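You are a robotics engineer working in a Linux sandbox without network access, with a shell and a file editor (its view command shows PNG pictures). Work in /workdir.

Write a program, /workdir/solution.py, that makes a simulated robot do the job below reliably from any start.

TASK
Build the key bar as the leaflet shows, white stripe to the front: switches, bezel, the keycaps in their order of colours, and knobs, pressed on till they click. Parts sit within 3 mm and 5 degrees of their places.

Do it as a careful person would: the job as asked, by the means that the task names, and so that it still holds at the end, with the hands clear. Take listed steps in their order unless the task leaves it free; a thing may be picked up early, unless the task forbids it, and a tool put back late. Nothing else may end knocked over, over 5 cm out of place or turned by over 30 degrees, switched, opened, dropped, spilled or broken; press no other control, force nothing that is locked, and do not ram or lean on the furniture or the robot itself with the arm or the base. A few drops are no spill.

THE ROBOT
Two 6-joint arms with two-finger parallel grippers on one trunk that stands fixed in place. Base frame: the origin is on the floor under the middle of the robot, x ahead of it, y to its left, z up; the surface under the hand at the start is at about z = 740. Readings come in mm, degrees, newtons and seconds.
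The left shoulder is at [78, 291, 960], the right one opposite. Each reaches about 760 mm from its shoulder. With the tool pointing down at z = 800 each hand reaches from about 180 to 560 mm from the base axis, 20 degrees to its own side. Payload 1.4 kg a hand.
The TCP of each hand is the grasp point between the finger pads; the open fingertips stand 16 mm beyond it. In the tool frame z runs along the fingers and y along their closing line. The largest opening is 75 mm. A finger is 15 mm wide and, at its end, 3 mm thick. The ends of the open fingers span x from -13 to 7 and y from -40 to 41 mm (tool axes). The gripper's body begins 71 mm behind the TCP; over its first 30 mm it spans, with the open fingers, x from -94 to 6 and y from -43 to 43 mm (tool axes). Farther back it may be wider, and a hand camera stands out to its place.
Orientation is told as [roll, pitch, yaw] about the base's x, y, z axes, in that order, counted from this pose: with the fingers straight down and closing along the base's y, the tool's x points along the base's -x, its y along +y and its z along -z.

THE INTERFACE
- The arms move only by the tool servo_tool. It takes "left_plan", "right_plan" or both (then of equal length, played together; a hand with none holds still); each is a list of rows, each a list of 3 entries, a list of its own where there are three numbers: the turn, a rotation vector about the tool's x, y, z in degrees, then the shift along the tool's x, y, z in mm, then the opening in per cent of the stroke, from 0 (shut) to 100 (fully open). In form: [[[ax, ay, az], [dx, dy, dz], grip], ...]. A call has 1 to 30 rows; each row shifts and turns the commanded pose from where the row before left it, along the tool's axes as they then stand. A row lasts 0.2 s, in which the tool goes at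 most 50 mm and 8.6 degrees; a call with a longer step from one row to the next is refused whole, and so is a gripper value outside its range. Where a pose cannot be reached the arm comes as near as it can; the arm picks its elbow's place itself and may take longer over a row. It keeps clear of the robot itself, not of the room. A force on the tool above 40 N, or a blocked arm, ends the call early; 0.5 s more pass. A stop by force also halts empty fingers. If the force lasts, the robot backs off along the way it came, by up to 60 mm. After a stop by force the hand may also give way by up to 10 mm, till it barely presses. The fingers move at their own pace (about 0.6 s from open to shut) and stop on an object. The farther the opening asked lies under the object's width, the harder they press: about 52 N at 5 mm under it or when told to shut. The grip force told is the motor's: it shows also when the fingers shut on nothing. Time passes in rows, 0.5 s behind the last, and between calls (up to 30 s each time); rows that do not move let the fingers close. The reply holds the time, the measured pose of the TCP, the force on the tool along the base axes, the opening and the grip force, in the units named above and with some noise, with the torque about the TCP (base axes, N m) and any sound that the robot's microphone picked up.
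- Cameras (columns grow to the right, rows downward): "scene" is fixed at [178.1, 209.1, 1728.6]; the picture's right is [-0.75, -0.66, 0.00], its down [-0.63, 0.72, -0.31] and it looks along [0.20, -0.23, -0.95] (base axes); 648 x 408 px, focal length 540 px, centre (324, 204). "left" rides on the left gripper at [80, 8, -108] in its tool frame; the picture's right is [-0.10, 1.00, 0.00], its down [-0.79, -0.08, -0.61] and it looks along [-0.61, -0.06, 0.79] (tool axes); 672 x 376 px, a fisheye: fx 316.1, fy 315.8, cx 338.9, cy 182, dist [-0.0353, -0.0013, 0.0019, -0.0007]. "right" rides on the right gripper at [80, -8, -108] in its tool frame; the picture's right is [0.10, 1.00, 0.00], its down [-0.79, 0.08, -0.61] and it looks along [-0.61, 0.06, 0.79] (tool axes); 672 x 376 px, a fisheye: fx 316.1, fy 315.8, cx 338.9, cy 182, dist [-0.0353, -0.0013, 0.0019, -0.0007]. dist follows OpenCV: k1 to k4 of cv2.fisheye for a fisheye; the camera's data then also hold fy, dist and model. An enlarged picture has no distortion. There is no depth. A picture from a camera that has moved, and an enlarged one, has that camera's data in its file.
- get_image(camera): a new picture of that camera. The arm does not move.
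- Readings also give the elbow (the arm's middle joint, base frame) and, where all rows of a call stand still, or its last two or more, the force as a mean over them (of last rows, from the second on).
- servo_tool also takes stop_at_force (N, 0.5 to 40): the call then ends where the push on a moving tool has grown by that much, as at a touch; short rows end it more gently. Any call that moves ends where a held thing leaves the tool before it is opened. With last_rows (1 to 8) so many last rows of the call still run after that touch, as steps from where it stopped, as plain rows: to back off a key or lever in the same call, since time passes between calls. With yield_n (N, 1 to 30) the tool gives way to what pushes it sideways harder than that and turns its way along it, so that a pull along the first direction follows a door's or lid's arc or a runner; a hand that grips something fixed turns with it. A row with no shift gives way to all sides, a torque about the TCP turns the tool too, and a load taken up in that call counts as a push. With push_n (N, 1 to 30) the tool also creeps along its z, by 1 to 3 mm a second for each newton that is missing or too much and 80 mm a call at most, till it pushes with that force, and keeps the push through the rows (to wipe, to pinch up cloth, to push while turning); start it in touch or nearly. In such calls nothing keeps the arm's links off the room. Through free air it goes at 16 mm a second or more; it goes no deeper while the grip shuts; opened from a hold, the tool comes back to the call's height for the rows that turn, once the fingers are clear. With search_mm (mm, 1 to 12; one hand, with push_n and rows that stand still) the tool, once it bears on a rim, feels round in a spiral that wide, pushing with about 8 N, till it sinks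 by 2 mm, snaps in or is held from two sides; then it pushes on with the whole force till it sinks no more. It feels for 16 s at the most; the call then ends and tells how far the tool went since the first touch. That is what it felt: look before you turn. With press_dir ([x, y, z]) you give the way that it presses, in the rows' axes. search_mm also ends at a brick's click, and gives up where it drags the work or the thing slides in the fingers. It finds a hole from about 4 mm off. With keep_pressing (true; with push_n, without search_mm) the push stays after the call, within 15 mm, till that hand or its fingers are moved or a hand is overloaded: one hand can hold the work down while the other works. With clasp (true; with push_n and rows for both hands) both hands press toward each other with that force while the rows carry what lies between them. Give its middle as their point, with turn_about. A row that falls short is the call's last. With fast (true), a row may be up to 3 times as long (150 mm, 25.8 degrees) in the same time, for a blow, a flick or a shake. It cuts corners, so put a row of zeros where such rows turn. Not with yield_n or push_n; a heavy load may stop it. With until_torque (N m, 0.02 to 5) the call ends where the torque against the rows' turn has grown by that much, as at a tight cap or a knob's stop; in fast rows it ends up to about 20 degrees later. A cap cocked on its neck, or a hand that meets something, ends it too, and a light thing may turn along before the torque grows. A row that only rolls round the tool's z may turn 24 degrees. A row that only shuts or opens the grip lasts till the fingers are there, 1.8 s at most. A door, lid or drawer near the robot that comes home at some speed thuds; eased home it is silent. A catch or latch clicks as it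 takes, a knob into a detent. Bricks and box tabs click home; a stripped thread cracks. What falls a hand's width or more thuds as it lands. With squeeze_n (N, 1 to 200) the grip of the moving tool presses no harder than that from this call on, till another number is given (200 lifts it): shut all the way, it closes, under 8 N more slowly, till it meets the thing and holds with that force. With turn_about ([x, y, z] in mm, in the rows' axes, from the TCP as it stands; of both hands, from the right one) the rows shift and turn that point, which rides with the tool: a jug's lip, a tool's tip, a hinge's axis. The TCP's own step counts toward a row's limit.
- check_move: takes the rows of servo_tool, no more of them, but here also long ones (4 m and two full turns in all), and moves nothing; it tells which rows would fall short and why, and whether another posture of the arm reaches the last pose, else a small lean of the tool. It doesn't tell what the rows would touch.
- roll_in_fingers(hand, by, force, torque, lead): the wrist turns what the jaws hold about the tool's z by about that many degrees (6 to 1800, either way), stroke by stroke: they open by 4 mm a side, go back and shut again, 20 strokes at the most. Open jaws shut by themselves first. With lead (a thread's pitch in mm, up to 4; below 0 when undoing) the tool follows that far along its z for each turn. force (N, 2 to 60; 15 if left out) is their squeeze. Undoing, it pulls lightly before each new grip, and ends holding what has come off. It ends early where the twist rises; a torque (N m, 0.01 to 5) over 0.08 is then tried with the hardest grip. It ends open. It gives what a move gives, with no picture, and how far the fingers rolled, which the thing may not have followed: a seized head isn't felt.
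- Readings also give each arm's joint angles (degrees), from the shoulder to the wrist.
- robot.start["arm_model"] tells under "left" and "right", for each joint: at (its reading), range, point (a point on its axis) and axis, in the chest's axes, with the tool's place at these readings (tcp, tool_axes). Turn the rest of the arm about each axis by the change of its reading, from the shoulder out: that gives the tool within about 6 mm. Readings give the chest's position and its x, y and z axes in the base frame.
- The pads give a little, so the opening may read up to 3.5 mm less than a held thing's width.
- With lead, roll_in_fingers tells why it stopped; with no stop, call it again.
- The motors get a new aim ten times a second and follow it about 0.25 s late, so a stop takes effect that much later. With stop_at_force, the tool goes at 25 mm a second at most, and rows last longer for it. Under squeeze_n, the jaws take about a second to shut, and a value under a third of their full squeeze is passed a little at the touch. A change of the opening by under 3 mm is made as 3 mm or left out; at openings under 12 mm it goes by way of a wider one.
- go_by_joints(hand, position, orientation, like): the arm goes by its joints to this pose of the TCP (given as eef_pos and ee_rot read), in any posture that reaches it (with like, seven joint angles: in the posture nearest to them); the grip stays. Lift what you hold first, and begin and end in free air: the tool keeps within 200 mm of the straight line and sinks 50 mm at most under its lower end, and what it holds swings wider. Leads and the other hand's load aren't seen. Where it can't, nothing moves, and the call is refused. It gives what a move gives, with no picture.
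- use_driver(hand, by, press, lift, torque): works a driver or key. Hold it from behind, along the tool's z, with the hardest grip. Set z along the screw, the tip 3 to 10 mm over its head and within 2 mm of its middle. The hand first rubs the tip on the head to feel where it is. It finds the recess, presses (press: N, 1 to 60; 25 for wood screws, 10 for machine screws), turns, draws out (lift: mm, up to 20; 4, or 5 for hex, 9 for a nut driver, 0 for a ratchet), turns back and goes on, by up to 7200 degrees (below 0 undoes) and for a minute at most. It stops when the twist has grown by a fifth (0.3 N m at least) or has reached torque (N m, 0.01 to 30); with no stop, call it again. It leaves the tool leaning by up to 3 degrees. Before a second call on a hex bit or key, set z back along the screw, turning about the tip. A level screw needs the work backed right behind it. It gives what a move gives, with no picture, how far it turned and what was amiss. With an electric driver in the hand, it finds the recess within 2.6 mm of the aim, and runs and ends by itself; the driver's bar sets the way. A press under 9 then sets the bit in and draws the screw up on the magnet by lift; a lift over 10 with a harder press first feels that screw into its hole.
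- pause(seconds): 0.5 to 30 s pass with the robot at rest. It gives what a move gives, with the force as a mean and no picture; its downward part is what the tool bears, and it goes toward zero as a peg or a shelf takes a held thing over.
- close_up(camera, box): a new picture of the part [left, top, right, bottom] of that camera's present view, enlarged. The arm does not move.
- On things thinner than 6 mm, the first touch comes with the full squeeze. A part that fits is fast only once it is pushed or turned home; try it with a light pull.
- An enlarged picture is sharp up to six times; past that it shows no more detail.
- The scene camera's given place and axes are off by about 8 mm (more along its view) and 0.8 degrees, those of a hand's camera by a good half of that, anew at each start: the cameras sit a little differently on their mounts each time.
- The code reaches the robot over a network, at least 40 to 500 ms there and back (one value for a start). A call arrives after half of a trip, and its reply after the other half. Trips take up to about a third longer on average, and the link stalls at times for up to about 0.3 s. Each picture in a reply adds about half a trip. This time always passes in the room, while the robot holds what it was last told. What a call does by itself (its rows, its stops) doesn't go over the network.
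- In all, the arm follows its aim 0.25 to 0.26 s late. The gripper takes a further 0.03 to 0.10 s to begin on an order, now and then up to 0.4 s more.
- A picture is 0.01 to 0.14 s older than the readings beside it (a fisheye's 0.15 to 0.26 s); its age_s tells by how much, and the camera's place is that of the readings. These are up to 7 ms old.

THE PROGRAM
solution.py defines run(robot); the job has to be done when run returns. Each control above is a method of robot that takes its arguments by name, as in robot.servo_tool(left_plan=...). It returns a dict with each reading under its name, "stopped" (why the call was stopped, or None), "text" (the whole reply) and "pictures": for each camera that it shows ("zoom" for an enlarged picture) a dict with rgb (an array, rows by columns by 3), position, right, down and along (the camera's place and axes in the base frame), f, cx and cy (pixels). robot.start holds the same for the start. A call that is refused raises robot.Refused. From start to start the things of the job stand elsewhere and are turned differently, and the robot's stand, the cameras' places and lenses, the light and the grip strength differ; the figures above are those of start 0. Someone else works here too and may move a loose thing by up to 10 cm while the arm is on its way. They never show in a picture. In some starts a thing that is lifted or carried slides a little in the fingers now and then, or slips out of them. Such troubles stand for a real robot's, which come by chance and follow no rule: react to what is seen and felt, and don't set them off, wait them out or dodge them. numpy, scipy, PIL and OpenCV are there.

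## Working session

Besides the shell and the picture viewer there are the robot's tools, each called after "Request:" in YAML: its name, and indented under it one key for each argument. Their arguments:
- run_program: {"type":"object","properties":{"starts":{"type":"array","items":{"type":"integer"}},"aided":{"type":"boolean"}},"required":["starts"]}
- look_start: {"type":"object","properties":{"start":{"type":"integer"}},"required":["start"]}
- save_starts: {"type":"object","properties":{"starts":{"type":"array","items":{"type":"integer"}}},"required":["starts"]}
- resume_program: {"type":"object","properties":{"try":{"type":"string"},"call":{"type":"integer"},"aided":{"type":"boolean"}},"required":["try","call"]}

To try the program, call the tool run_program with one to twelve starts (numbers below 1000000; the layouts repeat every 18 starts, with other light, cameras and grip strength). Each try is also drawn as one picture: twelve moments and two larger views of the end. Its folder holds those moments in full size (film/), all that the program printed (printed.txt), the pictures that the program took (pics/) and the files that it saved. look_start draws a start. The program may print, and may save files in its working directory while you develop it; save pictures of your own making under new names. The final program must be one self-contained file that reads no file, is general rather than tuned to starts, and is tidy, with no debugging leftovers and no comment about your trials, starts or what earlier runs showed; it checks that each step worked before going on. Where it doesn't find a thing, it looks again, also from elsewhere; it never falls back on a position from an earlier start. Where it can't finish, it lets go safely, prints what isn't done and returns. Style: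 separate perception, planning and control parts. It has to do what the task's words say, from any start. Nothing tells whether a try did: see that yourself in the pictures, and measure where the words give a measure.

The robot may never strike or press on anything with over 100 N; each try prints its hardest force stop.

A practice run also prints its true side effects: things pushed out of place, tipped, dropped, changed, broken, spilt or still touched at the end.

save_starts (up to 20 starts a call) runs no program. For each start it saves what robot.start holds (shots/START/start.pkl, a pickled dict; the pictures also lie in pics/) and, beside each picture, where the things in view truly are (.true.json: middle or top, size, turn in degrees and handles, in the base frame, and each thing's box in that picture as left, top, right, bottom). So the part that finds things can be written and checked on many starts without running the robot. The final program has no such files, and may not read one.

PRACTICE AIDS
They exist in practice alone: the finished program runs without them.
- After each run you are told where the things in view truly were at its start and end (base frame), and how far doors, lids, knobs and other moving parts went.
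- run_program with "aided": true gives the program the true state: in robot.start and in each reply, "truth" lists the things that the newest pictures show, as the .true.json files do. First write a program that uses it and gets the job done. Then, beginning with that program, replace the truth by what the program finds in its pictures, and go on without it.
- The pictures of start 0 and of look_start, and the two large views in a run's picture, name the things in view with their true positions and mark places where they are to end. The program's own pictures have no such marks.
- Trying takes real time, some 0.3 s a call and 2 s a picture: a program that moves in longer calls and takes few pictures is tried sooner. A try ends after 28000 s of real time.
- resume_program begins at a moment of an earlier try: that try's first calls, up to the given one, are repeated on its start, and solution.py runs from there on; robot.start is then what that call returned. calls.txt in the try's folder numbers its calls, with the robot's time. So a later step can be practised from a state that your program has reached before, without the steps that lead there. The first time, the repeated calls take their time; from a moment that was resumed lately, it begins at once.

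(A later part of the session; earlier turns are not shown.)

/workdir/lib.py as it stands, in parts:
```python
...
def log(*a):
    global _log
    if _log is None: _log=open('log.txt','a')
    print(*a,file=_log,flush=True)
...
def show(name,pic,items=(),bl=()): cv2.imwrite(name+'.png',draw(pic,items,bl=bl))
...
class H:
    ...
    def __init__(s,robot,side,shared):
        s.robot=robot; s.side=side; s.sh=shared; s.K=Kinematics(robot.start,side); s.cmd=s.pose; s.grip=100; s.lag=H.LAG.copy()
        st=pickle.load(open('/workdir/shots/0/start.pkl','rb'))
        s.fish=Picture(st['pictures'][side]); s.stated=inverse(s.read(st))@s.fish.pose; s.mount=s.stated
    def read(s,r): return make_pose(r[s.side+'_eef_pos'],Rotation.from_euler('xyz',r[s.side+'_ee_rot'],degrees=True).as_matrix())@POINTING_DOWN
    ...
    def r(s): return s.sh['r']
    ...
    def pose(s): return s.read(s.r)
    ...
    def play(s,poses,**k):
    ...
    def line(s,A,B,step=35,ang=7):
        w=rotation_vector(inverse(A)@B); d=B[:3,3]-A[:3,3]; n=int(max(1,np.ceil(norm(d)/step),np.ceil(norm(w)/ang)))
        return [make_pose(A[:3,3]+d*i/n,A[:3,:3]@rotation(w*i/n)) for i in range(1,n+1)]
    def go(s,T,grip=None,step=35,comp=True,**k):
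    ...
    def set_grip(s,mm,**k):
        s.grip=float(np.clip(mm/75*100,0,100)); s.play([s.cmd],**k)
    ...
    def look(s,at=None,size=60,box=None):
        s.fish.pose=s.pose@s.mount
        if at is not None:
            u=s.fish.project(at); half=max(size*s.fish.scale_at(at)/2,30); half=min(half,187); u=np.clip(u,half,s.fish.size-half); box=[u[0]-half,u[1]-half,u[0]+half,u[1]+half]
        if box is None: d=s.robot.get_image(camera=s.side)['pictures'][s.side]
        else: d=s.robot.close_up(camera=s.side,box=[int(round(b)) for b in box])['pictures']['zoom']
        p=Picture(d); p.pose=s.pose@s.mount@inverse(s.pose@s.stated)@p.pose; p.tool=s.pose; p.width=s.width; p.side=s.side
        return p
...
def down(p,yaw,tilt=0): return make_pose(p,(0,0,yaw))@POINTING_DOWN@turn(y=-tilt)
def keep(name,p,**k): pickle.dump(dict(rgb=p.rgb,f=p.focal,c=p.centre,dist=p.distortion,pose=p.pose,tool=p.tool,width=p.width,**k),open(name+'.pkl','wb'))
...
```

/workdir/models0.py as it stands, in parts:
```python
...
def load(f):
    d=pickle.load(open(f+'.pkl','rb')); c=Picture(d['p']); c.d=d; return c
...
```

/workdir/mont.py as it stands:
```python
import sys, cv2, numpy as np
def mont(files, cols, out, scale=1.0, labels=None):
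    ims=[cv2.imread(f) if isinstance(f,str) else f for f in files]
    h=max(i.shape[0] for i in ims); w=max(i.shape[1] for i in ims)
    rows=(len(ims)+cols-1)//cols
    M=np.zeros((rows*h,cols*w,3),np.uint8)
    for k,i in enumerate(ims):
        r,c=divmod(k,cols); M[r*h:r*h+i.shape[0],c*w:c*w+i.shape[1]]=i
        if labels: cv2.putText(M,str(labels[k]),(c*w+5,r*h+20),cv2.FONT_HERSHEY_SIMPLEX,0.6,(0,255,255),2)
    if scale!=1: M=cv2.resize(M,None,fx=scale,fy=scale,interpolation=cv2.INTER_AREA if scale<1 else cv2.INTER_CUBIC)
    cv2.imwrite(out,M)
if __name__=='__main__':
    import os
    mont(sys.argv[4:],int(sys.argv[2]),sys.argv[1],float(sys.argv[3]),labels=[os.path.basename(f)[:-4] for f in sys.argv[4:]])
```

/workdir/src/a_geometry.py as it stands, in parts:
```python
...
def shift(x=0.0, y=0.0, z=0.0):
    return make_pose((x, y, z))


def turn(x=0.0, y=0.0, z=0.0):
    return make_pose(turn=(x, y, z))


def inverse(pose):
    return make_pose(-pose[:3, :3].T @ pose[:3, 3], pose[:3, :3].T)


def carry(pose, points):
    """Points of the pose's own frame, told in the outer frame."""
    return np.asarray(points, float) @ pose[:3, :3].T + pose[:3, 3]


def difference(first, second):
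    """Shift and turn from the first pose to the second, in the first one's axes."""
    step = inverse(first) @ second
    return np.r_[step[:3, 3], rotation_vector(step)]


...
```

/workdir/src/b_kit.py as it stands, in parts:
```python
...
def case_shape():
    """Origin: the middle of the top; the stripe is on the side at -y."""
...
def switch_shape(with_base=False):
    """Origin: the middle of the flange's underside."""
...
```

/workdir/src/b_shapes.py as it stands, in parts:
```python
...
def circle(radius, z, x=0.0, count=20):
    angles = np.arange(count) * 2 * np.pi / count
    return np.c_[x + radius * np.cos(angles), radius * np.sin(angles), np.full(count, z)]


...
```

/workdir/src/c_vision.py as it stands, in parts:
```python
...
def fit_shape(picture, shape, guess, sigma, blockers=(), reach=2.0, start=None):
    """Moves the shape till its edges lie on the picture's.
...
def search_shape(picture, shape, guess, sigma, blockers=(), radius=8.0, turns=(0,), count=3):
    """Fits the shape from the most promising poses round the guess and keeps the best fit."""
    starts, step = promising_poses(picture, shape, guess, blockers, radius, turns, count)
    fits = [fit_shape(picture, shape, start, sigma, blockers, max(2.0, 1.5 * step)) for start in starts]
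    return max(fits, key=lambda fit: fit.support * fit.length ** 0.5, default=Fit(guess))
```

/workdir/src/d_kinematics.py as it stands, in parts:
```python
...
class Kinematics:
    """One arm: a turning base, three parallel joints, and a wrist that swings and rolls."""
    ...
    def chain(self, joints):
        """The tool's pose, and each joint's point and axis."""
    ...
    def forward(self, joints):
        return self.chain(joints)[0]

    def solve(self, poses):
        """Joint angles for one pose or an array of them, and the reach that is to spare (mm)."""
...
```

View /workdir/view/a.png

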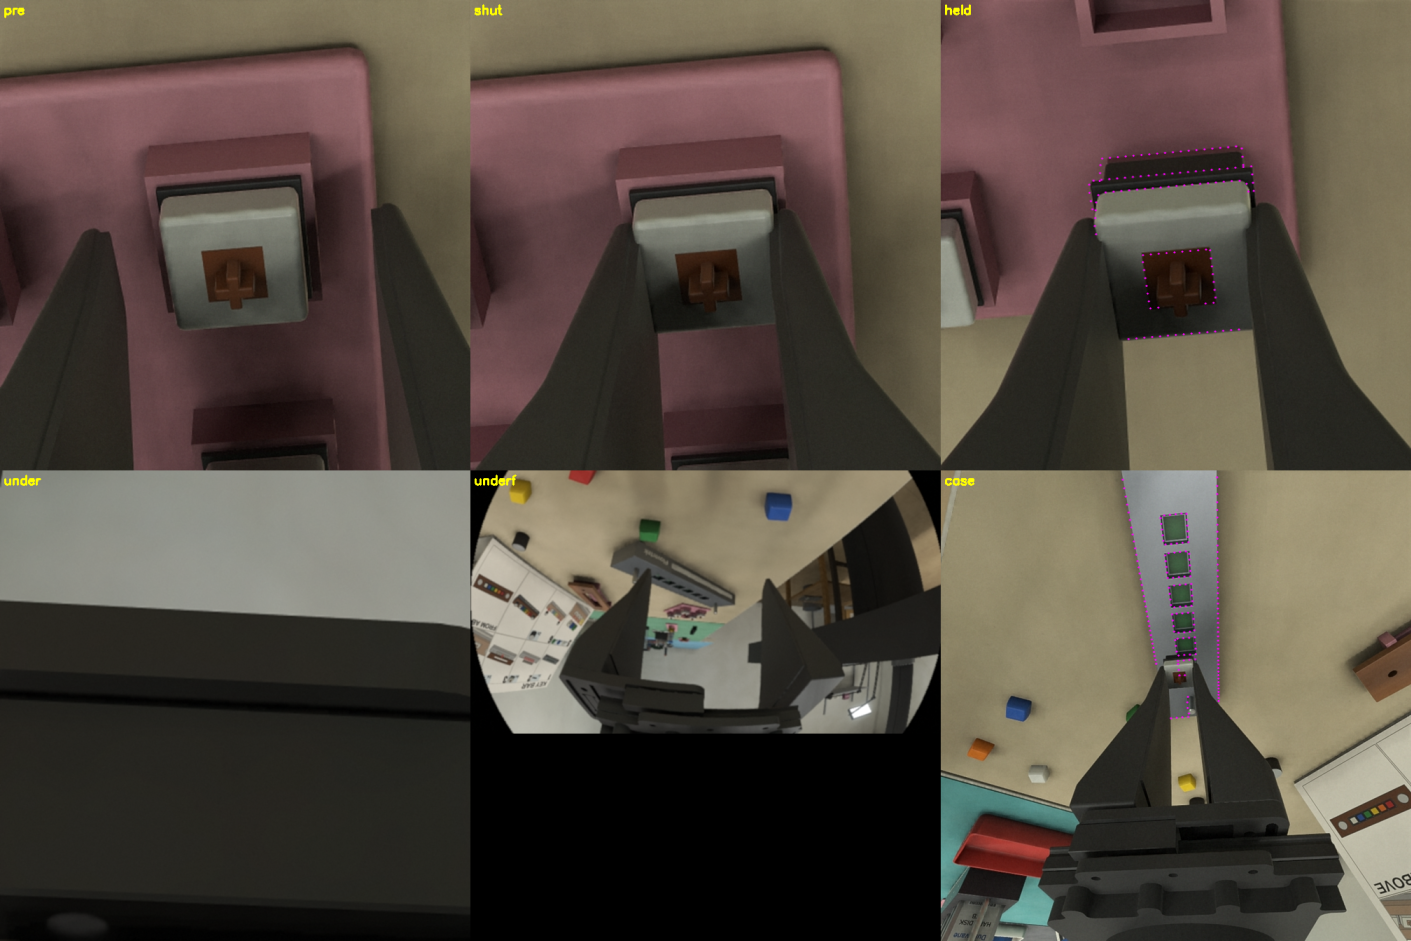

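```bash
cd /workdir; sed -i "s/s.K=Kinematics(robot.start,side)/s.K=Kinematics(pickle.load(open('\/workdir\/shots\/0\/start.pkl','rb')),side)/" lib.py; cp solution.py exp_pick.py; tail -3 runs/009_start0/calls.txt
cat > solution.py <<'E'
exec(open('/workdir/lib.py').read())
def run(robot):
    sh={'r':robot.start}; L=H(robot,'left',sh); R=H(robot,'right',sh)
    S=pickle.load(open('/workdir/state.pkl','rb')); L.cmd=S['cmd']; L.mount=S['mount']; R.mount=S['rm']; L.grip=0; case=S['case']; held=S['held']
    SW=switch_shape(); SWB=switch_shape(True); CS=case_shape()
    def measure(name,seat):
        nonlocal case,held
        p=L.look((L.pose@held)[:3,3],45); f=search_shape(p,SWB,L.pose@held,[1,1,1,2,2,2],L.own,radius=2); log('held',difference(L.pose@held,f.pose),f.support); held=inverse(L.pose)@f.pose; show(name+'h',p,[(SWB,f.pose)],L.own)
        bl=L.own+[(SWB,L.pose@held)]
        p=L.look((case@shift(seat[0]-25))[:3,3],190); f=fit_shape(p,CS,case,[4,4,4,2,2,3],bl,reach=3); log('case',difference(case,f.pose),f.support); case=f.pose; show(name,p,[(CS,case)],bl)
        log('   REL',difference(case@shift(*seat)@turn(z=-90),L.pose@held))
    seat=(SOCKETS[3],0,0)
    log(difference(case@shift(*seat),L.pose@held))
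    aim=lambda h: case@shift(*seat)@shift(z=h)@turn(z=-90)@inverse(held)
    L.go(aim(25)); measure('a',seat)
    L.go(aim(9),step=20); measure('b',seat)
    L.play([L.cmd]*3,push_n=15,search_mm=5); measure('c',seat)
    L.play([L.cmd]*8,push_n=25); measure('d',seat)
    L.set_grip(24); p=L.look((L.pose@held)[:3,3],60); show('e',p)
    L.play([shift(z=30)@L.cmd]); p=L.look((case@shift(*seat))[:3,3],60); show('f',p)
E
```

```text
24 25.4 s servo_tool
25 27.9 s servo_tool
26 28.0 s close_up
```

Request:
resume_program:
  try: "009_start0"
  call: 26

```text
start 0: the program ran to its end; ended at 56 s after 16 calls; force stops 0; side effects: keys case is still touched; picture: runs/010_start0/film.png
truly, at the start (base frame, mm): key bar case middle [389.0, 25.0, 758.0], turned -47.0 degrees; wooden bezel middle [574.0, 166.0, 756.0], turned -97.0 degrees; key switch middle [377.0, 280.0, 755.0], turned -116.0 degrees; key switch middle [361.0, 248.0, 755.0], turned -116.0 degrees; key switch middle [346.0, 216.0, 755.0], turned -116.0 degrees; key switch middle [411.0, 264.0, 755.0], turned -116.0 degrees; key switch middle [395.0, 232.0, 755.0], turned -116.0 degrees; key switch middle [380.0, 199.0, 755.0], turned -116.0 degrees; red keycap middle [464.0, -169.0, 746.0], turned -122.0 degrees; orange keycap middle [317.0, -228.0, 746.0], turned 87.0 degrees; yellow keycap middle [536.0, -155.0, 746.0], turned -117.0 degrees; green keycap middle [425.0, -92.0, 746.0], turned -96.0 degrees; blue keycap middle [330.0, -147.0, 746.0], turned -76.0 degrees; white keycap middle [381.0, -238.0, 746.0], turned -57.0 degrees; black volume knob middle [597.0, -71.0, 748.0], turned -78.0 degrees; black volume knob middle [581.0, -190.0, 748.0], turned -119.0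 degrees
truly, at the end (base frame, mm): key bar case middle [389.0, 25.0, 758.0], turned -47.0 degrees; wooden bezel middle [574.0, 166.0, 756.0], turned -97.0 degrees; key switch middle [395.0, 18.0, 764.0], turned -137.0 degrees; key switch middle [361.0, 248.0, 755.0], turned -115.0 degrees; key switch middle [346.0, 216.0, 755.0], turned -115.0 degrees; key switch middle [411.0, 264.0, 755.0], turned -115.0 degrees; key switch middle [395.0, 232.0, 755.0], turned -116.0 degrees; key switch middle [380.0, 199.0, 755.0], turned -115.0 degrees; red keycap middle [464.0, -169.0, 746.0], turned -122.0 degrees; orange keycap middle [317.0, -228.0, 746.0], turned 87.0 degrees; yellow keycap middle [536.0, -155.0, 746.0], turned -117.0 degrees; green keycap middle [425.0, -92.0, 746.0], turned -96.0 degrees; blue keycap middle [330.0, -147.0, 746.0], turned -76.0 degrees; white keycap middle [381.0, -238.0, 746.0], turned -57.0 degrees; black volume knob middle [597.0, -71.0, 748.0], turned -78.0 degrees; black volume knob middle [581.0, -190.0, 748.0], turned -119.0 degrees
```

```bash
cd /workdir; d=$(ls -d runs/* | tail -1); cat $d/log.txt; python3 mont.py view/a.png 3 0.7 $d/{b,bh,ch,dh,e,f}.png
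```

```text
[ -3.49  -3.77  60.44   0.22   0.67 -89.41]
29.1 left  at [392.5  23.9 801.1] lag [ 0.28 -2.3   6.76] F [ 0.1 -0.2  0.7] w 13.5  
    miss [-1.68  0.02 -2.75] dq [-0.49  2.64  3.42 -6.27 -0.65 -1.04] e [-0.31  0.78  0.24 -0.44 -0.32 -0.2 ] qerr [ 0.11  0.12  0.46 -0.36 -0.18 -0.35]
held [-0.17  0.65 -0.3   4.84  0.8   0.37] 0.7530864197530864
case [ 2.12  2.5  -0.51 -0.4  -0.19  0.23] 0.968503937007874
   REL [ 3.73 -2.47 22.32  4.45  0.99 -0.33]
30.6 left  at [398.5  22.6 786.4] lag [-0.91 -0.83  2.19] F [-4.3  2.4  0. ] w 13.5  
    miss [ 1.19 -1.29 -1.  ] dq [ -0.51   7.71 -10.58   7.44  -0.35  -0.31] e [-0.33  0.82 -0.99  0.62 -0.53 -0.31] qerr [ 0.12  0.08 -0.01 -0.47  0.23  0.03]
held [-0.07  0.94 -0.75  0.14 -0.77 -0.39] 0.8161290322580645
case [0.22 0.37 1.75 0.16 0.13 0.07] 0.8983957219251337
   REL [ 0.16  2.61  5.61  0.62 -0.64 -0.56]
49.1 left {'push_n': 15, 'search_mm': 5} at [398.8  19.1 784.9] lag [-0.61 -4.33  0.69] F [-0.85  0.44  8.63] w 13.5  ['the left tool went since the first touch: [0.9, -0.4, 0.1]']
held [-0.18 -0.49 -0.04 -0.08  0.06 -0.01] 0.7808641975308642
case [ 1.28 -2.42 -0.35 -0.04 -0.19 -0.17] 0.9029649595687331
   REL [-0.04  3.2   4.47 -1.25 -1.64 -0.41]
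51.9 left {'push_n': 25} at [398.4  18.9 783.6] lag [-1.01 -4.53 -0.61] F [-1.08  1.17 16.91] w 13.5  
held [ 0.12 -0.12 -0.32  0.07  0.08 -0.07] 0.803076923076923
case [-0.28 -0.4  -1.52 -0.3   0.06 -0.  ] 0.901595744680851
   REL [ 0.06  3.25  4.38 -1.22 -1.16 -0.48]
54.3 left  at [397.   21.8 787.1] lag [-2.41 -1.63  2.89] F [-0.91  0.27  0.02] w 23.5  
55.4 left  at [399.   18.7 778.7] lag [ -0.41  -4.73 -35.51] F [-1.9  4.1 10.6] w 23.5  
```

View /workdir/view/a.png

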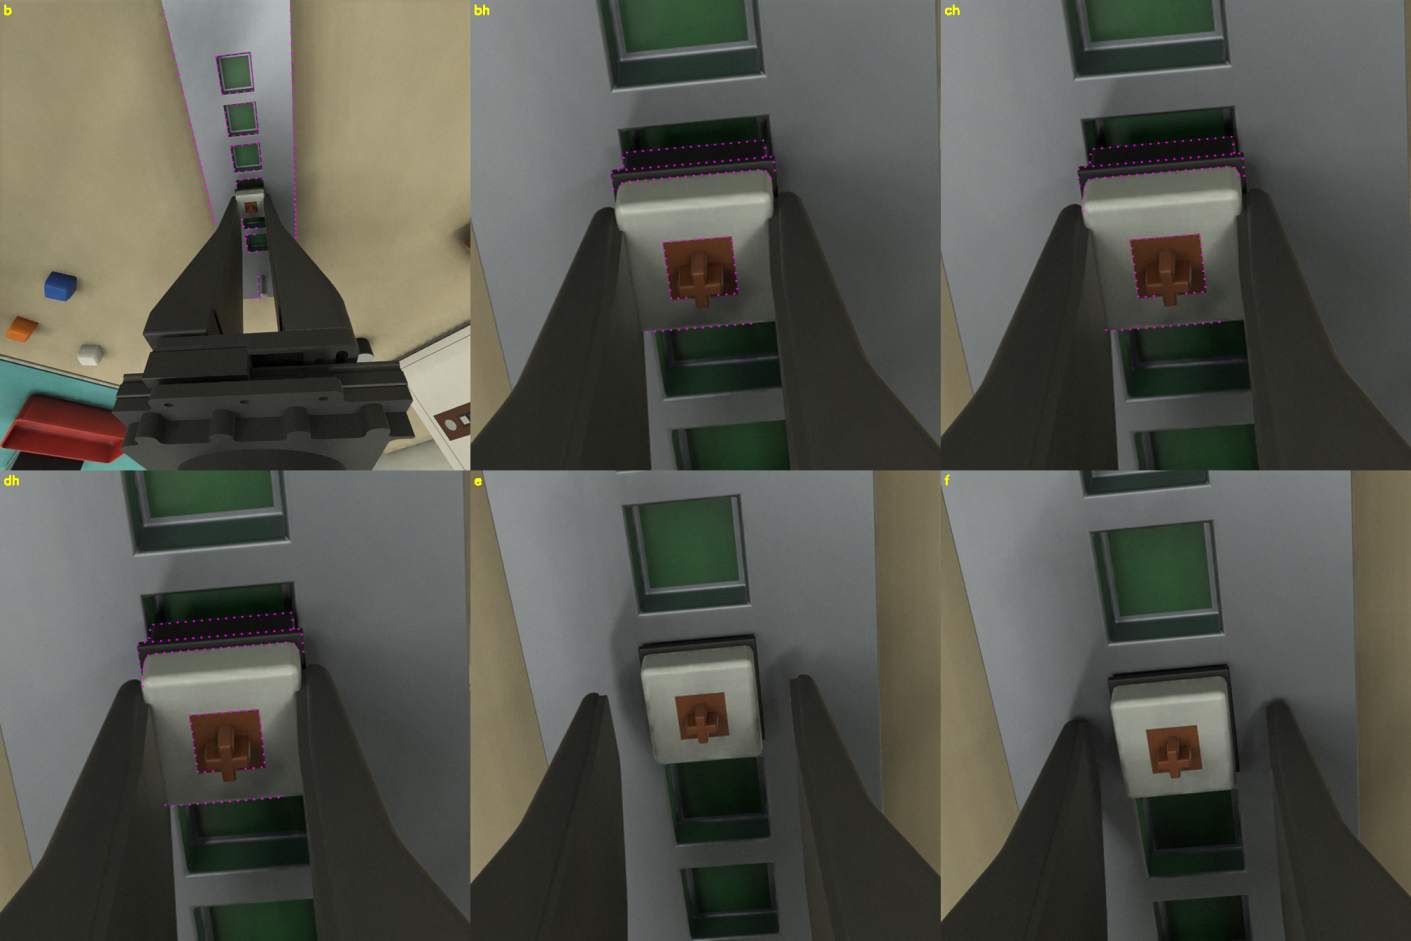

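```bash
cd /workdir
cat > solution.py <<'E'
exec(open('/workdir/lib.py').read())
def run(robot):
    sh={'r':robot.start}; L=H(robot,'left',sh); R=H(robot,'right',sh); K=L.K
    R.go(down((300,-380,950),0)); out=[]
    rng=np.random.default_rng(0)
    def rec(tag,q,**k): out.append(dict(tag=tag,cmd=K.solve(L.cmd)[0],q=L.q,target=q,T=L.pose,F=L.force,M=np.array(L.r['left_ft_torque']),**k))
    def path(qs,**k): L.play([K.forward(q) for q in qs],**k)
    T0=down((330,100,800),-90); L.go(T0,grip=0); q0=K.solve(T0)[0]
    up=K.solve(shift(z=10)@T0)[0]-q0; log('up',up)
    S=np.array([.3,1,1,.7,.6,.6])
    off=np.array([1,-2.5,-2,3,1.5,1.5])
    for i in range(12):
        q=q0+rng.normal(size=6)*0.3
        path([q+off*1.5,q+off*1.5,q+off*1.5,q]); rec('step',q)
        path([q+off*1.5,q+off*1.5,q+off*1.5,q,q,q,q,q]); rec('stephold',q)
        path([q+off*1.5]*2+[q+off*1.5*t for t in (.75,.5,.3,.15,.05,0)]); rec('ease',q)
        path([q+off*1.5]*2+[q+off*1.5*t for t in np.linspace(1,0,20)]); rec('slow',q)
        path([q+np.sign(off)*S*a*(-1)**n for n,a in enumerate(np.linspace(4,0,24))]); rec('shake',q)
        path([q+np.sign(off)*S*a*(-1)**n for n,a in enumerate(np.linspace(2.5,.5,13)) for _ in (0,1)]+[q]); rec('shake2',q)
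    # stiffness
    T1=down((330,100,757),-90); L.go(T1,step=15); rec('touch',q0)
    for d in [(0,0,-10),(0,0,-20),(0,0,-30),(0,0,-45),(12,0,-45),(-12,0,-45),(0,12,-45),(0,-12,-45),(0,0,-30),(0,0,-15),(0,0,10)]:
        L.play(L.line(L.cmd,shift(*d)@T1,10)+[shift(*d)@T1]*3); rec('push',d)
    pickle.dump(out,open('out.pkl','wb'))
E
cat > t8.py <<'E'
exec(open('lib.py').read())
import glob
out=pickle.load(open(sorted(glob.glob('runs/*/out.pkl'))[-1],'rb')); K=Kinematics(pickle.load(open('shots/0/start.pkl','rb')),'left')
for tag in dict.fromkeys(o['tag'] for o in out):
    O=[o for o in out if o['tag']==tag]
    if tag in('push','touch'):
        for o in O:
            T,Pt,A=K.chain(o['q']); tau=np.cross(A,T[:3,3]-Pt)@o['F']/1000+A@o['M']
            print(o['target'] if tag=='push' else '',o['T'][:3,3],'F',o['F'],'M',o['M'],'e',o['cmd']-o['q'],'tau',tau)
        continue
    e=np.array([o['cmd']-o['q'] for o in O]); d=np.array([carry(o['T'],[0,0,20])-carry(K.forward(o['cmd']),[0,0,20]) for o in O])
    print(f'{tag:9}','e',e.mean(0),'sd',e.std(0),'tip',d.mean(0),'sd',d.std(0))
E
```

```text
(no output)
```

Request:
run_program:
  starts: [0]

```text
start 0: the program crashed; ended at 16 s after 7 calls; force stops 0; side effects: none; picture: runs/011_start0/film.png
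truly, at the start (base frame, mm): key bar case middle [389.0, 25.0, 758.0], turned -47.0 degrees; wooden bezel middle [574.0, 166.0, 756.0], turned -97.0 degrees; key switch middle [377.0, 280.0, 755.0], turned -116.0 degrees; key switch middle [361.0, 248.0, 755.0], turned -116.0 degrees; key switch middle [346.0, 216.0, 755.0], turned -116.0 degrees; key switch middle [411.0, 264.0, 755.0], turned -116.0 degrees; key switch middle [395.0, 232.0, 755.0], turned -116.0 degrees; key switch middle [380.0, 199.0, 755.0], turned -116.0 degrees; red keycap middle [464.0, -169.0, 746.0], turned -122.0 degrees; orange keycap middle [317.0, -228.0, 746.0], turned 87.0 degrees; yellow keycap middle [536.0, -155.0, 746.0], turned -117.0 degrees; green keycap middle [425.0, -92.0, 746.0], turned -96.0 degrees; blue keycap middle [330.0, -147.0, 746.0], turned -76.0 degrees; white keycap middle [381.0, -238.0, 746.0], turned -57.0 degrees; black volume knob middle [597.0, -71.0, 748.0], turned -78.0 degrees; black volume knob middle [581.0, -190.0, 748.0], turned -119.0 degrees
truly, at the end (base frame, mm): key bar case middle [389.0, 25.0, 758.0], turned -47.0 degrees; wooden bezel middle [574.0, 166.0, 756.0], turned -97.0 degrees; key switch middle [377.0, 280.0, 755.0], turned -116.0 degrees; key switch middle [361.0, 248.0, 755.0], turned -116.0 degrees; key switch middle [346.0, 216.0, 755.0], turned -116.0 degrees; key switch middle [411.0, 264.0, 755.0], turned -116.0 degrees; key switch middle [395.0, 232.0, 755.0], turned -116.0 degrees; key switch middle [380.0, 199.0, 755.0], turned -116.0 degrees; red keycap middle [464.0, -169.0, 746.0], turned -122.0 degrees; orange keycap middle [317.0, -228.0, 746.0], turned 87.0 degrees; yellow keycap middle [536.0, -155.0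, 746.0], turned -117.0 degrees; green keycap middle [425.0, -92.0, 746.0], turned -96.0 degrees; blue keycap middle [330.0, -147.0, 746.0], turned -76.0 degrees; white keycap middle [381.0, -238.0, 746.0], turned -57.0 degrees; black volume knob middle [597.0, -71.0, 748.0], turned -78.0 degrees; black volume knob middle [581.0, -190.0, 748.0], turned -119.0 degrees
Traceback (most recent call last):
  File "solution.py", line 18, in run
    path([q+np.sign(off)*S*a*(-1)**n for n,a in enumerate(np.linspace(4,0,24))]); rec('shake',q)
    ~~~~^^^^^^^^^^^^^^^^^^^^^^^^^^^^^^^^^^^^^^^^^^^^^^^^^^^^^^^^^^^^^^^^^^^^^^^^
  File "solution.py", line 7, in path
    def path(qs,**k): L.play([K.forward(q) for q in qs],**k)
                      ~~~~~~^^^^^^^^^^^^^^^^^^^^^^^^^^^^^^^^
  File "<string>", line 42, in play
Refused: row 2 steps farther than a row can; nothing moved
```

```bash
cd /workdir; python3 t8.py; grep up $(ls -d runs/* | tail -1)/log.txt
```

```text
up [ 0.   -1.22 -0.74  1.95  0.    0.  ]Traceback (most recent call last):
  File "/workdir/t8.py", line 4, in <module>
    for tag in dict.fromkeys(o['tag'] for o in out):
               ~~~~~~~~~~~~~^^^^^^^^^^^^^^^^^^^^^^^
  File "/workdir/t8.py", line 4, in <genexpr>
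    for tag in dict.fromkeys(o['tag'] for o in out):
                             ~^^^^^^^
TypeError: tuple indices must be integers or slices, not str
```

```bash
cd /workdir; sed -i "s/np.linspace(4,0,24))\])/np.linspace(3,0,24))],fast=True)/; s/for _ in (0,1)\]+\[q\])/for _ in (0,1)]+[q],fast=True)/" solution.py; grep shake solution.py
```

```text
        path([q+np.sign(off)*S*a*(-1)**n for n,a in enumerate(np.linspace(3,0,24))],fast=True); rec('shake',q)
        path([q+np.sign(off)*S*a*(-1)**n for n,a in enumerate(np.linspace(2.5,.5,13)) for _ in (0,1)]+[q],fast=True); rec('shake2',q)
```

Request:
run_program:
  starts: [0]

```text
start 0: the program ran to its end; ended at 296 s after 86 calls; force stops 5, the hardest at 47 N; side effects: keys case is still touched; picture: runs/012_start0/film.png
truly, at the start (base frame, mm): key bar case middle [389.0, 25.0, 758.0], turned -47.0 degrees; wooden bezel middle [574.0, 166.0, 756.0], turned -97.0 degrees; key switch middle [377.0, 280.0, 755.0], turned -116.0 degrees; key switch middle [361.0, 248.0, 755.0], turned -116.0 degrees; key switch middle [346.0, 216.0, 755.0], turned -116.0 degrees; key switch middle [411.0, 264.0, 755.0], turned -116.0 degrees; key switch middle [395.0, 232.0, 755.0], turned -116.0 degrees; key switch middle [380.0, 199.0, 755.0], turned -116.0 degrees; red keycap middle [464.0, -169.0, 746.0], turned -122.0 degrees; orange keycap middle [317.0, -228.0, 746.0], turned 87.0 degrees; yellow keycap middle [536.0, -155.0, 746.0], turned -117.0 degrees; green keycap middle [425.0, -92.0, 746.0], turned -96.0 degrees; blue keycap middle [330.0, -147.0, 746.0], turned -76.0 degrees; white keycap middle [381.0, -238.0, 746.0], turned -57.0 degrees; black volume knob middle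 [597.0, -71.0, 748.0], turned -78.0 degrees; black volume knob middle [581.0, -190.0, 748.0], turned -119.0 degrees
truly, at the end (base frame, mm): key bar case middle [390.0, 25.0, 758.0], turned -48.0 degrees; wooden bezel middle [574.0, 166.0, 756.0], turned -97.0 degrees; key switch middle [377.0, 280.0, 755.0], turned -116.0 degrees; key switch middle [361.0, 248.0, 755.0], turned -116.0 degrees; key switch middle [346.0, 216.0, 755.0], turned -116.0 degrees; key switch middle [411.0, 264.0, 755.0], turned -116.0 degrees; key switch middle [395.0, 232.0, 755.0], turned -116.0 degrees; key switch middle [380.0, 199.0, 755.0], turned -116.0 degrees; red keycap middle [464.0, -169.0, 746.0], turned -122.0 degrees; orange keycap middle [317.0, -228.0, 746.0], turned 87.0 degrees; yellow keycap middle [536.0, -155.0, 746.0], turned -117.0 degrees; green keycap middle [425.0, -92.0, 746.0], turned -96.0 degrees; blue keycap middle [330.0, -147.0, 746.0], turned -76.0 degrees; white keycap middle [381.0, -238.0, 746.0], turned -57.0 degrees; black volume knob middle [597.0, -71.0, 748.0], turned -78.0 degrees; black volume knob middle [581.0, -190.0, 748.0], turned -119.0 degrees
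```

```bash
cd /workdir; python3 t8.py
```

```text
step      e [-0.29  0.54  0.49 -0.49 -0.23 -0.42] sd [0.16 0.29 0.32 0.29 0.25 0.14] tip [ 1.31 -2.75  4.84] sd [1.06 0.73 1.54]
stephold  e [-0.29  0.45  0.47 -0.37 -0.34 -0.48] sd [0.16 0.26 0.27 0.26 0.16 0.21] tip [ 1.6  -2.6   4.32] sd [1.2  1.07 1.59]
ease      e [-0.26  0.31  0.37 -0.34 -0.36 -0.52] sd [0.11 0.24 0.14 0.2  0.24 0.22] tip [ 0.99 -1.7   3.2 ] sd [0.87 0.41 1.54]
slow      e [-0.25  0.23  0.31 -0.27 -0.26 -0.55] sd [0.1  0.36 0.2  0.2  0.21 0.15] tip [ 0.54 -1.68  2.51] sd [0.9  0.57 1.98]
shake     e [ 0.08 -0.56  0.03  0.1   0.35 -0.03] sd [0.07 0.39 0.17 0.1  0.15 0.12] tip [-1.33  0.29 -3.26] sd [0.76 0.5  1.94]
shake2    e [ 0.03 -0.72  0.02  0.12  0.27 -0.06] sd [0.14 0.32 0.23 0.21 0.2  0.18] tip [-1.69  0.61 -4.09] sd [0.95 0.65 1.51]
 [328.8  97.3 774.7] F [-3.3 -1.2 17.4] M [-0.01  0.02 -0.01] e [-0.29  3.26  1.83 -4.38  0.99 -0.47] tau [ 1.   -5.17 -2.19  0.92  0.    0.14]
(0, 0, -10) [328.6  97.  774.6] F [-4.58  0.59 19.95] M [ 0.   -0.02  0.01] e [-0.3   3.91  1.32 -5.25  0.42 -0.39] tau [ 0.76 -5.6  -1.77  1.49  0.2   0.22]
(0, 0, -20) [328.5  96.8 774.3] F [-6.28  0.32 26.13] M [ 0.05 -0.04 -0.01] e [-0.46  5.19  1.84 -7.33  0.13 -0.56] tau [ 1.2  -7.33 -2.31  1.98  0.23  0.27]
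(0, 0, -30) [327.1  97.5 771.4] F [-6.95  0.53 31.12] M [-0.11 -0.02 -0.02] e [-0.81  5.97  2.35 -9.44 -0.47 -0.82] tau [ 1.29 -8.82 -2.82  2.29  0.26  0.3 ]
(0, 0, -45) [320.6 102.5 778.1] F [ 0.3 -1.   0.8] M [-0.01  0.    0.03] e [0. 0. 0. 0. 0. 0.] tau [ 0.17 -0.42 -0.49 -0.19 -0.07  0.02]
(12, 0, -45) [320.  103.5 778.9] F [-0.2 -0.2  0.4] M [0.01 0.04 0.03] e [0. 0. 0. 0. 0. 0.] tau [ 0.06 -0.08 -0.02  0.06 -0.06  0.04]
(-12, 0, -45) [318.9 104.5 778.2] F [ 0.4 -0.7  1.2] M [ 0.07  0.05 -0.01] e [0. 0. 0. 0. 0. 0.] tau [ 0.11 -0.42 -0.4  -0.04  0.03 -0.03]
(0, 12, -45) [319.6 104.7 778.3] F [-0.9  1.   1.2] M [0.02 0.03 0.01] e [0. 0. 0. 0. 0. 0.] tau [-0.09 -0.08  0.39  0.41  0.05  0.05]
(0, -12, -45) [318.2 106.9 778.3] F [ 0.5 -0.8  0.4] M [ 0.06  0.03 -0.01] e [0. 0. 0. 0. 0. 0.] tau [ 0.12 -0.22 -0.35 -0.13  0.01 -0.03]
(0, 0, -30) [321.8 102.6 773.5] F [-8.13 -0.11 34.84] M [-0.22  0.01 -0.09] e [ -1.51   5.58   2.92 -11.86  -2.05  -1.71] tau [ 1.72 -9.71 -3.02  2.77  0.2   0.29]
(0, 0, -15) [322.  102.5 774.7] F [-4.58 -1.16 26.24] M [-0.09  0.03 -0.09] e [-1.29  3.66  2.39 -8.99 -1.62 -1.66] tau [ 1.3  -7.6  -3.    1.68  0.21  0.13]
(0, 0, 10) [322.2 102.8 775.2] F [-1.96 -1.35 11.71] M [ 0.01  0.03 -0.01] e [-0.77  0.73  0.66 -3.42 -0.69 -1.49] tau [ 0.75 -3.46 -1.57  0.61 -0.    0.09]
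```

```bash
cd /workdir; cat > t9.py <<'E'
exec(open('lib.py').read())
out=pickle.load(open('runs/012_start0/out.pkl','rb')); O=[o for o in out if o['tag'] not in('push','touch')]
Q=np.array([o['q'] for o in O]); C=np.array([o['cmd'] for o in O]); tags=list(dict.fromkeys(o['tag'] for o in O))
im=np.full((700,1350,3),255,np.uint8); cols=[(255,0,0),(255,160,0),(0,160,0),(0,0,0),(0,0,255),(200,0,200)]
for j in range(6):
    ox,oy=225+450*(j%3),175+350*(j//3); m=C[:,j].mean()
    cv2.line(im,(ox-170,oy+170),(ox+170,oy-170),(200,200,200)); cv2.putText(im,f'j{j}',(ox-200,oy-140),0,0.7,(0,0,0))
    for o in O: cv2.circle(im,(int(ox+(o['cmd'][j]-m)*130),int(oy-(o['q'][j]-m)*130)),3,cols[tags.index(o['tag'])],-1)
cv2.imwrite('view/a.png',im)
E
python3 t9.py
```

```text
(no output)
```

View /workdir/view/a.png

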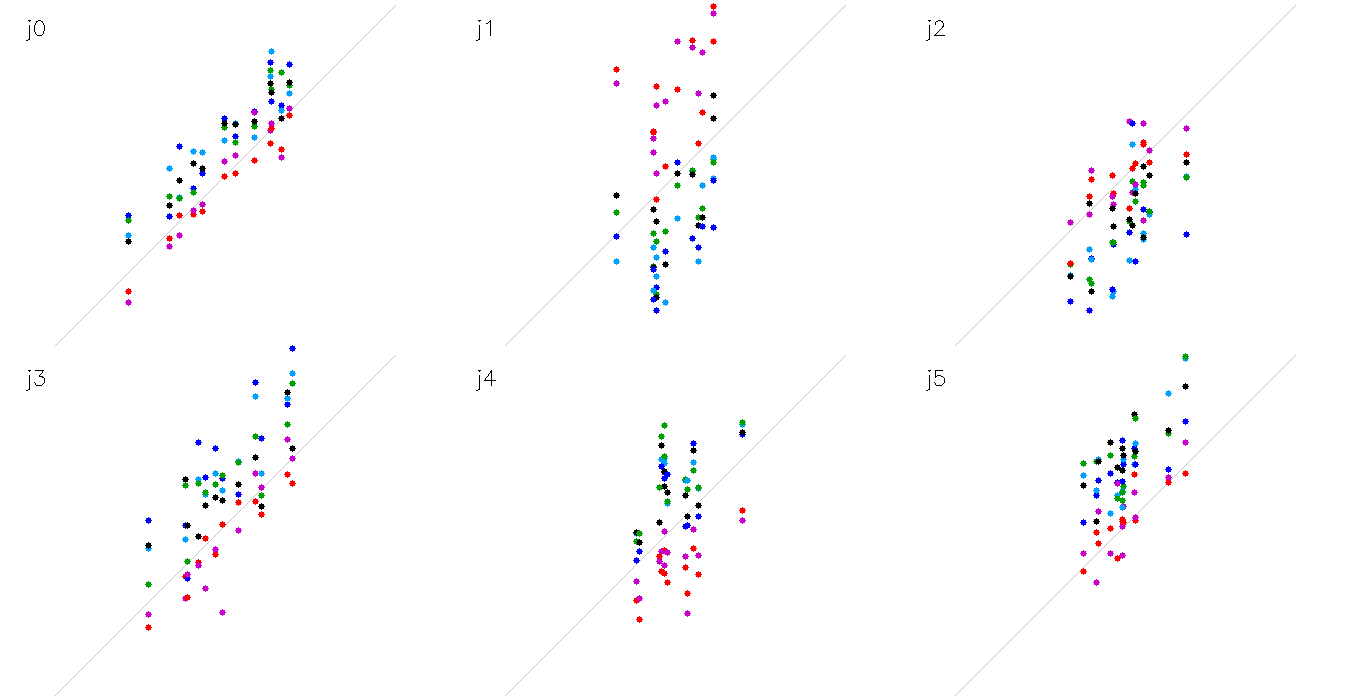

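```bash
cd /workdir
python3 - <<'E'
exec(open('/workdir/lib.py').read())
out=pickle.load(open('/workdir/runs/012_start0/out.pkl','rb')); O=[o for o in out if o['tag'] not in('push','touch')]
e=np.array([o['cmd']-o['q'] for o in O]).reshape(12,6,6); e=(e-e.mean(0)).reshape(72,6)
for k in (1,2,3,6): print(k,[round(float(np.corrcoef(e[:-k,j],e[k:,j])[0,1]),2) for j in range(6)])
E
cat >> lib.py <<'E'
KP=np.array([80,80,80,10,10,10.])*np.pi/180
def give(K,q,F,at=(0,0,20)):
    T,Pt,A=K.chain(q); return np.cross(A,carry(T,at)-Pt)@np.array(F,float)/1000/KP
E
cat > solution.py <<'E'
exec(open('/workdir/lib.py').read())
def run(robot):
    sh={'r':robot.start}; L=H(robot,'left',sh); R=H(robot,'right',sh); K=L.K
    S=pickle.load(open('/workdir/state.pkl','rb')); L.cmd=S['cmd']; L.mount=S['mount']; R.mount=S['rm']; L.grip=0; case=S['case']; held=S['held']
    SWB=switch_shape(True); CS=case_shape(); seat=shift(SOCKETS[3])@turn(z=-90); rng=np.random.default_rng(0)
    def measure(name,size,sig):
        nonlocal case,held
        p=L.look((L.pose@held@shift(y=-size/8))[:3,3],size); f=fit_shape(p,SWB,L.pose@held,[.5,.5,.5,1,1,1],L.own,reach=1); now=f.pose
        bl=L.own+[(SWB,now)]; g=fit_shape(p,CS,case,sig,bl,reach=2.5); case=g.pose; show(name,p,[(CS,case),(SWB,now)],L.own); keep(name,p,case=case,sw=now)
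        return now,p
    aim=lambda d: case@seat@shift(*d)@inverse(held)
    L.go(aim((0,0,25))); now,p=measure('a',190,[4,4,4,2,2,3])
    L.go(aim((0,0,12))); now,p=measure('a',70,[2,2,2,.3,.3,.3]); held=inverse(L.pose)@now
    bias=np.array([0,.6,0.1,-.4,0,0]); side=np.array([1,0,0,0,1,1.])
    for i in range(40):
        d=rng.normal(size=2)*0.5
        q=K.solve(aim((*d,5)))[0]; up=K.solve(aim((*d,15)))[0]-q
        start=q+1.3*up+side*1.2
        qs=[L.q+up,start,start]+[q+bias+(start-q-bias)*t for t in (.6,.3,.1,0)]+[q+bias-0.2*up+give(K,q,(0,0,-f)) for f in (1,2,3)]
        L.play([K.forward(x) for x in qs]); now,p=measure(f'p{i:02}',70,[1,1,1,.1,.1,.2])
        rel=difference(case@seat,now); ray=(inverse(case@seat)@now)[:3,3]-carry(inverse(case@seat),p.pose[:3,3])
        log('PECK',i,d,'rel',rel,'onplate',(rel[:3]+ray*(5-rel[2])/ray[2])[:2],'hand',difference(case@seat,L.pose@held)[:3],'F',L.force,'z',L.pose[2,3].round(1))
        miss=L.q-K.solve(aim((*d,max(difference(case@seat,L.pose@held)[2],3))))[0]
        if rel[2]>3: bias-=0.5*miss
    L.play([K.forward(L.q+2*up)])
E
```

```text
1 [0.21, 0.73, 0.28, 0.52, 0.74, 0.2]
2 [0.12, 0.64, 0.07, 0.24, 0.69, -0.02]
3 [0.15, 0.65, -0.13, 0.06, 0.65, 0.09]
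6 [0.08, 0.62, -0.03, 0.24, 0.73, 0.03]
```

Request:
resume_program:
  try: "009_start0"
  call: 26

```text
start 0: the program ran to its end; ended at 149 s after 85 calls; force stops 0; side effects: keys switch0 is still touched; picture: runs/013_start0/film.png
truly, at the start (base frame, mm): key bar case middle [389.0, 25.0, 758.0], turned -47.0 degrees; wooden bezel middle [574.0, 166.0, 756.0], turned -97.0 degrees; key switch middle [377.0, 280.0, 755.0], turned -116.0 degrees; key switch middle [361.0, 248.0, 755.0], turned -116.0 degrees; key switch middle [346.0, 216.0, 755.0], turned -116.0 degrees; key switch middle [411.0, 264.0, 755.0], turned -116.0 degrees; key switch middle [395.0, 232.0, 755.0], turned -116.0 degrees; key switch middle [380.0, 199.0, 755.0], turned -116.0 degrees; red keycap middle [464.0, -169.0, 746.0], turned -122.0 degrees; orange keycap middle [317.0, -228.0, 746.0], turned 87.0 degrees; yellow keycap middle [536.0, -155.0, 746.0], turned -117.0 degrees; green keycap middle [425.0, -92.0, 746.0], turned -96.0 degrees; blue keycap middle [330.0, -147.0, 746.0], turned -76.0 degrees; white keycap middle [381.0, -238.0, 746.0], turned -57.0 degrees; black volume knob middle [597.0, -71.0, 748.0], turned -78.0 degrees; black volume knob middle [581.0, -190.0, 748.0], turned -119.0 degrees
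truly, at the end (base frame, mm): key bar case middle [389.0, 25.0, 758.0], turned -47.0 degrees; wooden bezel middle [574.0, 166.0, 756.0], turned -97.0 degrees; key switch middle [391.0, 22.0, 770.0], turned -136.0 degrees; key switch middle [361.0, 248.0, 755.0], turned -115.0 degrees; key switch middle [346.0, 216.0, 755.0], turned -115.0 degrees; key switch middle [411.0, 264.0, 755.0], turned -115.0 degrees; key switch middle [395.0, 232.0, 755.0], turned -116.0 degrees; key switch middle [380.0, 199.0, 755.0], turned -115.0 degrees; red keycap middle [464.0, -169.0, 746.0], turned -122.0 degrees; orange keycap middle [317.0, -228.0, 746.0], turned 87.0 degrees; yellow keycap middle [536.0, -155.0, 746.0], turned -117.0 degrees; green keycap middle [425.0, -92.0, 746.0], turned -96.0 degrees; blue keycap middle [330.0, -147.0, 746.0], turned -76.0 degrees; white keycap middle [381.0, -238.0, 746.0], turned -57.0 degrees; black volume knob middle [597.0, -71.0, 748.0], turned -78.0 degrees; black volume knob middle [581.0, -190.0, 748.0], turned -119.0 degrees
```

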